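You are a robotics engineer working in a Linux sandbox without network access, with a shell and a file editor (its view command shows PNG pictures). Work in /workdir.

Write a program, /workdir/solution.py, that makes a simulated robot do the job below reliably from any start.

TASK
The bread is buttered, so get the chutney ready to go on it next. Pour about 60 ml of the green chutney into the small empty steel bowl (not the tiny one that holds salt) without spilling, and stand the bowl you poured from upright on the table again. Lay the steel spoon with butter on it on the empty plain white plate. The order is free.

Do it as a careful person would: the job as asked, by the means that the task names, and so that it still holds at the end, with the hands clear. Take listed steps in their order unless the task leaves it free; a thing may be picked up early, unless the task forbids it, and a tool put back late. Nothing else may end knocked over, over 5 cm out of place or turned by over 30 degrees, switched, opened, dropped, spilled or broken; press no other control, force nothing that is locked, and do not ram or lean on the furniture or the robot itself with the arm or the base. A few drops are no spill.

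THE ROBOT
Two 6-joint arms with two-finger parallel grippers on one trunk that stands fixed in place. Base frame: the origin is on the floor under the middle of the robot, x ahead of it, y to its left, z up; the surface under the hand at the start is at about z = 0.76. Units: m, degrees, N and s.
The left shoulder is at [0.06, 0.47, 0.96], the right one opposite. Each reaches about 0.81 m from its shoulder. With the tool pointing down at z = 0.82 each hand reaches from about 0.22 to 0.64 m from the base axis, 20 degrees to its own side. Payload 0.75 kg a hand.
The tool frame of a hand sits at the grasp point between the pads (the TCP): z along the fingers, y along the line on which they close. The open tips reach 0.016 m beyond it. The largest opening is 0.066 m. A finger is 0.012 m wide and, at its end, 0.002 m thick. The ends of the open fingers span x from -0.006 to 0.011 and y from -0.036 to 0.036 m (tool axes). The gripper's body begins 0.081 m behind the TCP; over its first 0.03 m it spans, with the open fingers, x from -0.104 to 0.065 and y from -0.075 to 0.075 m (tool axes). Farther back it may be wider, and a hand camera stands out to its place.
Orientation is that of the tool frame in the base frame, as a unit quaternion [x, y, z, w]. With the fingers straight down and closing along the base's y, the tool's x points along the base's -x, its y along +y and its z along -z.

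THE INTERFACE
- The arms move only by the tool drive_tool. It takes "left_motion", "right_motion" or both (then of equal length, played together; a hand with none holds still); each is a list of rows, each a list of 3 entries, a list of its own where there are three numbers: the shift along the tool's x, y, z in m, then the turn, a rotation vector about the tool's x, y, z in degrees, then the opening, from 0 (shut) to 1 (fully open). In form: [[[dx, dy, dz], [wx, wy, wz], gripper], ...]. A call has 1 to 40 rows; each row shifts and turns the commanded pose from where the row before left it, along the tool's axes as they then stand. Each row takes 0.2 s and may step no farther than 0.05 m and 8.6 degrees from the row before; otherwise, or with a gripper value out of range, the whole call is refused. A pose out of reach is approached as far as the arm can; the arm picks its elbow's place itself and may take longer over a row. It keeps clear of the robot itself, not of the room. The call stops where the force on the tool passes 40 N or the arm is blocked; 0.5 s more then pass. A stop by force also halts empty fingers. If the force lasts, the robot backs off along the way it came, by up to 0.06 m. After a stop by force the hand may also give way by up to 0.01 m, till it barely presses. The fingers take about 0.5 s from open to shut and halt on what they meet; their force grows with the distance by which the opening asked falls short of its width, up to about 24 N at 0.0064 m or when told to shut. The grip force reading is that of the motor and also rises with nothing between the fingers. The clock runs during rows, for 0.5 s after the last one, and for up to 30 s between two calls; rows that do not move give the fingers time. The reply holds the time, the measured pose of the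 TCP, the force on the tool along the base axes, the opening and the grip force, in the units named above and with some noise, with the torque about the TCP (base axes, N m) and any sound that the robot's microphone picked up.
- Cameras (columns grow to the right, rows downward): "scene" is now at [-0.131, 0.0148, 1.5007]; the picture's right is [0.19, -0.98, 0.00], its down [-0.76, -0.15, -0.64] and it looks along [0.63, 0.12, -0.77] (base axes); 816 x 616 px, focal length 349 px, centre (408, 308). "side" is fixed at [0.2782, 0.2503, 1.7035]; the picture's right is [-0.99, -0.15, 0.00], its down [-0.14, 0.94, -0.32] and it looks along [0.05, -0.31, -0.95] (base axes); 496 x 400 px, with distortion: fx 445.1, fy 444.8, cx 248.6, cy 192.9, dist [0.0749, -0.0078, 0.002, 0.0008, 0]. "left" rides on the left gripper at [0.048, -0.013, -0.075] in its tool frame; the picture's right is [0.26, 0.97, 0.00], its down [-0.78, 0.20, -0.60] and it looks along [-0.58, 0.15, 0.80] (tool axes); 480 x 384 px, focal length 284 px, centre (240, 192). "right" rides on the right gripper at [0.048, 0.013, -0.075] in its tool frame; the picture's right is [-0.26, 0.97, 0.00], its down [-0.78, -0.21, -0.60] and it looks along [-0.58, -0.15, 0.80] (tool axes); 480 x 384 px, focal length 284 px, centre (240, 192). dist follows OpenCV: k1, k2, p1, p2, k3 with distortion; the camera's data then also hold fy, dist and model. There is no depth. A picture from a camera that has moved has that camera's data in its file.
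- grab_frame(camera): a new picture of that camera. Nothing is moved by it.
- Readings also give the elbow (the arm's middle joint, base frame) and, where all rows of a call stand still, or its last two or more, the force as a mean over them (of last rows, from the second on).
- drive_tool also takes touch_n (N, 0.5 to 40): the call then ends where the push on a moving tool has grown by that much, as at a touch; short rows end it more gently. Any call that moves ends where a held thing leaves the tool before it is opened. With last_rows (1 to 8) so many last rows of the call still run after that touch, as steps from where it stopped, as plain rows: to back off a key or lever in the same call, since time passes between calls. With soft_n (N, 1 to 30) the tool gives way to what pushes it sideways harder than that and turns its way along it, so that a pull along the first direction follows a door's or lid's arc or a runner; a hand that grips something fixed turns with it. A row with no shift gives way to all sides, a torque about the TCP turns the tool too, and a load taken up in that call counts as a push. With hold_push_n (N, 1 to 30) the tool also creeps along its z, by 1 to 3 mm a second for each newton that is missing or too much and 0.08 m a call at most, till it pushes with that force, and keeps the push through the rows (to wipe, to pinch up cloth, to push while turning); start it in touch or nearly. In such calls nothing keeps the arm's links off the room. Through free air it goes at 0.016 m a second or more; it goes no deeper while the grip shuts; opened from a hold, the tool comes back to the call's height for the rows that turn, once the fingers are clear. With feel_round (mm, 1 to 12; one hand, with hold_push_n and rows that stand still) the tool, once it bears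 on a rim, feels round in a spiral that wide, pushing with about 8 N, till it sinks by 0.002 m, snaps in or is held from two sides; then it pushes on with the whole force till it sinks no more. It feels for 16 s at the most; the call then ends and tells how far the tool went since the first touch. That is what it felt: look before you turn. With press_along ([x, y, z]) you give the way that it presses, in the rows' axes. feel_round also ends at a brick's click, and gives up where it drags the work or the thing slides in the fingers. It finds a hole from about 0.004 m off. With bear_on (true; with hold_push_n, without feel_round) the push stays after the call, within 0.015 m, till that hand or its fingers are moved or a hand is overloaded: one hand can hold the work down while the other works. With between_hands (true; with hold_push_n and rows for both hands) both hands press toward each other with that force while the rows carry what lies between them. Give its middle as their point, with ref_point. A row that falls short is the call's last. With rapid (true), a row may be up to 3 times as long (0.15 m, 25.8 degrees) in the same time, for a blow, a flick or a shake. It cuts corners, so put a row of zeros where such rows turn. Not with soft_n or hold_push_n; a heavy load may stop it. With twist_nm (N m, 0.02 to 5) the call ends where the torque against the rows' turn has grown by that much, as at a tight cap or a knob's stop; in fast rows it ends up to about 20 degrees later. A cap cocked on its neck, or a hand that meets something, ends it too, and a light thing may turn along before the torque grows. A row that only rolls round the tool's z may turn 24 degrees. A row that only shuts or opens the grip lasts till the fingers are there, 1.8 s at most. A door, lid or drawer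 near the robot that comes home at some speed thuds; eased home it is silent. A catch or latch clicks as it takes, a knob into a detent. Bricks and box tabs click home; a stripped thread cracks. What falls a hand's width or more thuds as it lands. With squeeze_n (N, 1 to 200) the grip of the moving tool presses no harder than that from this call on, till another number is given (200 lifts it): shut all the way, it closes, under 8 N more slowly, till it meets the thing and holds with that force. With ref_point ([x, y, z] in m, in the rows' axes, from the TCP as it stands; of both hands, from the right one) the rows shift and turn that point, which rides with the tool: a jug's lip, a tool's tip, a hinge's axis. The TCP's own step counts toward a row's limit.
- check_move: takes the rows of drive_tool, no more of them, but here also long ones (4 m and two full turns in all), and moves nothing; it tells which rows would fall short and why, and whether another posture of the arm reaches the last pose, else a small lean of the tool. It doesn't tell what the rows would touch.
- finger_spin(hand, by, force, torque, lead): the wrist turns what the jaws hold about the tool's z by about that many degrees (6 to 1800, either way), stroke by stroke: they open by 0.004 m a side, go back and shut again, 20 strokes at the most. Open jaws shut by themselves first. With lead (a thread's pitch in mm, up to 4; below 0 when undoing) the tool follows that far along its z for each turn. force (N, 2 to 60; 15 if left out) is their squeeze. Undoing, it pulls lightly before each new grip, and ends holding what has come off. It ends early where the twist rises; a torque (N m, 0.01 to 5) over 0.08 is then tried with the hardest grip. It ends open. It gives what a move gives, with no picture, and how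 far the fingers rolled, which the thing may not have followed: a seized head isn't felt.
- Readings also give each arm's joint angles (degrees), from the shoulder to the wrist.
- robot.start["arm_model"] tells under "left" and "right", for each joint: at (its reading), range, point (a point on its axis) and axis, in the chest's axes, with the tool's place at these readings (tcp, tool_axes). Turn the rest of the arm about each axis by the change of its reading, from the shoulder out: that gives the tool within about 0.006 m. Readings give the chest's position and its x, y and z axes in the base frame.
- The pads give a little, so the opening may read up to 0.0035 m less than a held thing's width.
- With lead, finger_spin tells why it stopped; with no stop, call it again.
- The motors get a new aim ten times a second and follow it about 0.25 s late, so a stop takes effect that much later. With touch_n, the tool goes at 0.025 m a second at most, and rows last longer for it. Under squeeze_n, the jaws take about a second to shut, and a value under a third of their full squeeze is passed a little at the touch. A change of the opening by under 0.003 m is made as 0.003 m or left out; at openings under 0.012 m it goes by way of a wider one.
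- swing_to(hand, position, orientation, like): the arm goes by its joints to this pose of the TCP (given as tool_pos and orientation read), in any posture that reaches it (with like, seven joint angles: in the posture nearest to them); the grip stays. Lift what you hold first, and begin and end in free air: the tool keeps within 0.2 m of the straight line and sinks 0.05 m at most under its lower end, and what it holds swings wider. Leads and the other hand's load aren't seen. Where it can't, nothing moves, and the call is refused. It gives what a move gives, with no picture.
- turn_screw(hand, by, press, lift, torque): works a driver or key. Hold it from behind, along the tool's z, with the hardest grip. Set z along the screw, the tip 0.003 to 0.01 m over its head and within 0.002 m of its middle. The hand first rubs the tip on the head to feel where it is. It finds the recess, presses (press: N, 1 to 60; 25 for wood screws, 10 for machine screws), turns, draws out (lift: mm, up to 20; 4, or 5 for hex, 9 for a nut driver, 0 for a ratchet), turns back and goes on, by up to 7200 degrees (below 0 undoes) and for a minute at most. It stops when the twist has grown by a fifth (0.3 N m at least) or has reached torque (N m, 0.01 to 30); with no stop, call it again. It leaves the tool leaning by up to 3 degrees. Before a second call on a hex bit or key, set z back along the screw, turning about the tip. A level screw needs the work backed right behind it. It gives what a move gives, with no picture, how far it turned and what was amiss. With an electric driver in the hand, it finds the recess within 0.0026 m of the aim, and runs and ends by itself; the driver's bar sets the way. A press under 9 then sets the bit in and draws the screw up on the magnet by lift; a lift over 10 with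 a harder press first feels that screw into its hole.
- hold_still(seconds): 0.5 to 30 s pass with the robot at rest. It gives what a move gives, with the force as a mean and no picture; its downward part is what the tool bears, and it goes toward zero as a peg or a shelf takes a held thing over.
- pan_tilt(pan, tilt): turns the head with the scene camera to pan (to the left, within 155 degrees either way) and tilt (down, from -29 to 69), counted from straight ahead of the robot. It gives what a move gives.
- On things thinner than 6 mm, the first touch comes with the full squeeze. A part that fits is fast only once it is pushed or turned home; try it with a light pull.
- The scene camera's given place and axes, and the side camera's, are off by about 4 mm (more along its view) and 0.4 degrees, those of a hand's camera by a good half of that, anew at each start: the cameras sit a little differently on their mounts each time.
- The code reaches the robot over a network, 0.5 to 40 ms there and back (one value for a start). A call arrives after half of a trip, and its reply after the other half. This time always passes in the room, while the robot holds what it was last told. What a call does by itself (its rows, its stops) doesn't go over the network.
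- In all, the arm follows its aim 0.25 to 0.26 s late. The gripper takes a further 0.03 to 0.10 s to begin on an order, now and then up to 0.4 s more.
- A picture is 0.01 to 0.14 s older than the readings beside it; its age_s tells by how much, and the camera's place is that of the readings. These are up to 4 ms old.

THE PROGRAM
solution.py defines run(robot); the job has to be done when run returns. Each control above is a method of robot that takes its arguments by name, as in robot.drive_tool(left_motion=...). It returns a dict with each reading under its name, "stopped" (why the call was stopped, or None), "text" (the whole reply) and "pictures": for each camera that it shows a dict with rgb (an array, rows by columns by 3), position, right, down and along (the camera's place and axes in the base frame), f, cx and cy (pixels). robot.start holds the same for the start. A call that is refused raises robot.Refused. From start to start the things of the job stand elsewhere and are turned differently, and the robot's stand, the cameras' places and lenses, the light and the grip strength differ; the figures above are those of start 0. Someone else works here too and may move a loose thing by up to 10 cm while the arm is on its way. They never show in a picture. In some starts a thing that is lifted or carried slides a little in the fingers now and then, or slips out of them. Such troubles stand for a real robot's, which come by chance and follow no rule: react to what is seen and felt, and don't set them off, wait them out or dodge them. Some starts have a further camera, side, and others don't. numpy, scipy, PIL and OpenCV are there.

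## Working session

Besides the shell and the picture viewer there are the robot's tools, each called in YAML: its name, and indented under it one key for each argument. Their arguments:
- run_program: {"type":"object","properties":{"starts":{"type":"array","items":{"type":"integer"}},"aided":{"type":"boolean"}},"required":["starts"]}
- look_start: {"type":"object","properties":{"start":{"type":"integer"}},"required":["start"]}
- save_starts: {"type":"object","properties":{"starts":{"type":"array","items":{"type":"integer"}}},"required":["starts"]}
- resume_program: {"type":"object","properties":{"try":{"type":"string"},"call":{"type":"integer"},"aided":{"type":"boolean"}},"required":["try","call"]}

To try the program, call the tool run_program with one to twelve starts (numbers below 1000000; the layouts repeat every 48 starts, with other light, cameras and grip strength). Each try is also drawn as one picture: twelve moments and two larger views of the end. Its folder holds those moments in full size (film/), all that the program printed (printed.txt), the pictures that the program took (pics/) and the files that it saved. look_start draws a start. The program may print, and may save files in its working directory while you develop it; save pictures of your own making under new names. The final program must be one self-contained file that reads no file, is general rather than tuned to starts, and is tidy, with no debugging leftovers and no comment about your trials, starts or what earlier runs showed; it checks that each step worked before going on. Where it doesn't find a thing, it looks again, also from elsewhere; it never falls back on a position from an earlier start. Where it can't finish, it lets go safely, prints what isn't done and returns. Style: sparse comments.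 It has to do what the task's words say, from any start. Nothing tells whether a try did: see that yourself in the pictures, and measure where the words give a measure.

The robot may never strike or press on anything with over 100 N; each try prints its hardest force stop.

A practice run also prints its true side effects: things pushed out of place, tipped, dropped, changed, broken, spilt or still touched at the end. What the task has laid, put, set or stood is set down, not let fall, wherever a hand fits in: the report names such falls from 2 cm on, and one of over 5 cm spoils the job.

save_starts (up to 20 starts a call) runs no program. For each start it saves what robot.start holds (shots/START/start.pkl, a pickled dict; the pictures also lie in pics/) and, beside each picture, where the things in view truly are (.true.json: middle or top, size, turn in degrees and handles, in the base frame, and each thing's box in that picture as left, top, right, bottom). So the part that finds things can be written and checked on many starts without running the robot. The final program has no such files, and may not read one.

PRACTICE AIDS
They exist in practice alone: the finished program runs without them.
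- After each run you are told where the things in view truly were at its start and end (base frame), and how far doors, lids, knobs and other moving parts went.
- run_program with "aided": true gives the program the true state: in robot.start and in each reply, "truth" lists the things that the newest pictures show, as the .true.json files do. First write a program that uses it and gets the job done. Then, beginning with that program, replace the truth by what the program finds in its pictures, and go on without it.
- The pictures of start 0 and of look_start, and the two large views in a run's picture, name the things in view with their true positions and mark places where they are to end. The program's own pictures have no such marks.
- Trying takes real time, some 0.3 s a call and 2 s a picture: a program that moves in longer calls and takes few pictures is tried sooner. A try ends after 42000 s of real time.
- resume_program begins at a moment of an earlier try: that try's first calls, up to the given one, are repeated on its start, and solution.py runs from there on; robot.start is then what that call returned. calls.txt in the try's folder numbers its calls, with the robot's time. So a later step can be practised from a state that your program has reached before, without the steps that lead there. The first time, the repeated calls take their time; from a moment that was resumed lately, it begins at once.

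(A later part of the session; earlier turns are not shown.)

```bash
cd /workdir && cmp solution.py out/clean.py && md5sum solution.py && rm -rf src_041 && cp -r src src_041
```

```text
dc41d166d957b3e363f5f2302046c19c  solution.py
```

run_program:
  starts: [36,37]

```text
start 36: the program ran to its end; ended at 207 s after 131 calls; force stops 0; side effects: none; picture: runs/041_start36/film.png
truly, at the start (base frame, m): steel bowl of green chutney middle [0.509, -0.186, 0.782], turned -21.0 degrees; small steel dip bowl middle [0.571, 0.011, 0.778], turned -1.0 degrees; plank table top [0.47, -0.05, 0.76], turned -90.0 degrees; steel butter spoon middle [0.303, -0.181, 0.766], turned 77.0 degrees; side plate middle [0.36, 0.215, 0.77], turned -90.0 degrees; butter-smeared bread slice middle [0.312, 0.017, 0.786]; bread slice middle [0.298, 0.012, 0.773]; speckled side plate middle [0.296, 0.009, 0.769], turned -90.0 degrees; tomato slice middle [0.358, 0.393, 0.774], turned -15.0 degrees; tomato slice middle [0.364, 0.402, 0.767], turned -7.0 degrees; tomato slice middle [0.295, 0.41, 0.767], turned 33.0 degrees; tomato ketchup bottle flip lid middle [0.675, -0.3, 0.96], turned to -0.0 degrees (shut 0.0, open 150.0); steel plate of salad slices middle [0.34, 0.455, 0.769], turned -90.0 degrees; tomato slice middle [0.325, 0.463, 0.768], turned 171.0 degrees; block of soft butter middle [0.635, 0.311, 0.777]; cucumber slice middle [0.399, 0.478, 0.766], turned 156.0 degrees
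truly, at the end (base frame, m): steel bowl of green chutney middle [0.516, -0.175, 0.782], turned -33.0 degrees; small steel dip bowl middle [0.571, 0.011, 0.778], turned -1.0 degrees; plank table top [0.47, -0.05, 0.76], turned -90.0 degrees; steel butter spoon middle [0.356, 0.183, 0.777], turned 69.0 degrees; side plate middle [0.36, 0.214, 0.77], turned -90.0 degrees; tomato slice middle [0.325, 0.463, 0.768], turned 171.0 degrees; cucumber slice middle [0.358, 0.504, 0.771], turned 170.0 degrees; cucumber slice middle [0.316, 0.516, 0.767], turned 151.0 degrees; tomato slice middle [0.295, 0.41, 0.767], turned 33.0 degrees; steel plate of salad slices middle [0.34, 0.455, 0.769], turned -90.0 degrees; tomato slice middle [0.358, 0.393, 0.774], turned -15.0 degrees; cucumber slice middle [0.364, 0.513, 0.766], turned -95.0 degrees; tomato slice middle [0.364, 0.402, 0.767], turned -7.0 degrees; cucumber slice middle [0.399, 0.478, 0.766], turned 156.0 degrees; lunch box lid middle [0.53, -0.473, 0.827], turned to -0.0 degrees (shut 0.0, open 105.0); boiled potato slice middle [0.366, 0.648, 0.768], turned 171.0 degrees
truly, parts that move: tomato ketchup bottle flip lid turns from 0 (shut) to 150 (open) degrees: -0 at the start, -0 to -0 on the way, -0 at the end; lunch box lid turns from 0 (shut) to 105 (open) degrees: -0 at the start, -0 to -0 on the way, -0 at the end; sandwich press lid turns from 0 (shut) to 100 (open) degrees: -0 at the start, -0 to -0 on the way, -0 at the end; dial turns from 0 (shut) to 355 (open) degrees: 0 at the start, 0 to 0 on the way, 0 at the end
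Done: about 59 ml poured.

start 37: the program ran to its end; ended at 214 s after 138 calls; force stops 0; side effects: none; picture: runs/041_start37/film.png
truly, at the start (base frame, m): steel bowl of green chutney middle [0.487, -0.203, 0.782], turned -72.0 degrees; small steel dip bowl middle [0.46, 0.045, 0.778], turned -50.0 degrees; plank table top [0.47, -0.05, 0.76], turned -90.0 degrees; steel butter spoon middle [0.303, -0.181, 0.766], turned 77.0 degrees; side plate middle [0.36, 0.215, 0.77], turned -90.0 degrees; butter-smeared bread slice middle [0.312, 0.017, 0.786]; bread slice middle [0.298, 0.012, 0.773]; speckled side plate middle [0.296, 0.009, 0.769], turned -90.0 degrees; tomato ketchup bottle flip lid middle [0.675, -0.3, 0.96], turned to -0.0 degrees (shut 0.0, open 150.0); tomato slice middle [0.358, 0.393, 0.774], turned -15.0 degrees; tomato slice middle [0.364, 0.402, 0.767], turned -7.0 degrees; tomato slice middle [0.295, 0.41, 0.767], turned 33.0 degrees; tiny steel salt bowl middle [0.652, -0.205, 0.774], turned -90.0 degrees; tomato ketchup bottle middle [0.675, -0.3, 0.858], turned -98.0 degrees; lunch box lid middle [0.53, -0.473, 0.827], turned to -0.0 degrees (shut 0.0, open 105.0); steel plate of salad slices middle [0.34, 0.455, 0.769], turned -90.0 degrees
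truly, at the end (base frame, m): steel bowl of green chutney middle [0.487, -0.201, 0.782], turned -75.0 degrees; small steel dip bowl middle [0.46, 0.045, 0.778], turned -50.0 degrees; plank table top [0.47, -0.05, 0.76], turned -90.0 degrees; steel butter spoon middle [0.35, 0.202, 0.777], turned 60.0 degrees; side plate middle [0.36, 0.215, 0.77], turned -90.0 degrees; tomato slice middle [0.325, 0.463, 0.768], turned 171.0 degrees; cucumber slice middle [0.358, 0.504, 0.771], turned 170.0 degrees; cucumber slice middle [0.316, 0.516, 0.767], turned 151.0 degrees; tomato slice middle [0.295, 0.41, 0.767], turned 33.0 degrees; steel plate of salad slices middle [0.34, 0.455, 0.769], turned -90.0 degrees; tomato slice middle [0.358, 0.393, 0.774], turned -15.0 degrees; cucumber slice middle [0.364, 0.513, 0.766], turned -95.0 degrees; tomato slice middle [0.364, 0.402, 0.767], turned -7.0 degrees; cucumber slice middle [0.399, 0.478, 0.766], turned 156.0 degrees; lunch box lid middle [0.53, -0.473, 0.827], turned to -0.0 degrees (shut 0.0, open 105.0); boiled potato slice middle [0.366, 0.648, 0.768], turned 171.0 degrees
truly, parts that move: tomato ketchup bottle flip lid turns from 0 (shut) to 150 (open) degrees: -0 at the start, -0 to -0 on the way, -0 at the end; lunch box lid turns from 0 (shut) to 105 (open) degrees: -0 at the start, -0 to -0 on the way, -0 at the end; dial turns from 0 (shut) to 355 (open) degrees: 0 at the start, 0 to 0 on the way, 0 at the end
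Done: about 60 ml poured.
```

```bash
cd /workdir && md5sum solution.py && wc -l solution.py && ls
```

```text
dc41d166d957b3e363f5f2302046c19c  solution.py
1246 solution.py
out
pics
runs
shots
solution.py
src
src_026
src_030
src_032
src_034
src_040
src_041
start0
tools
```

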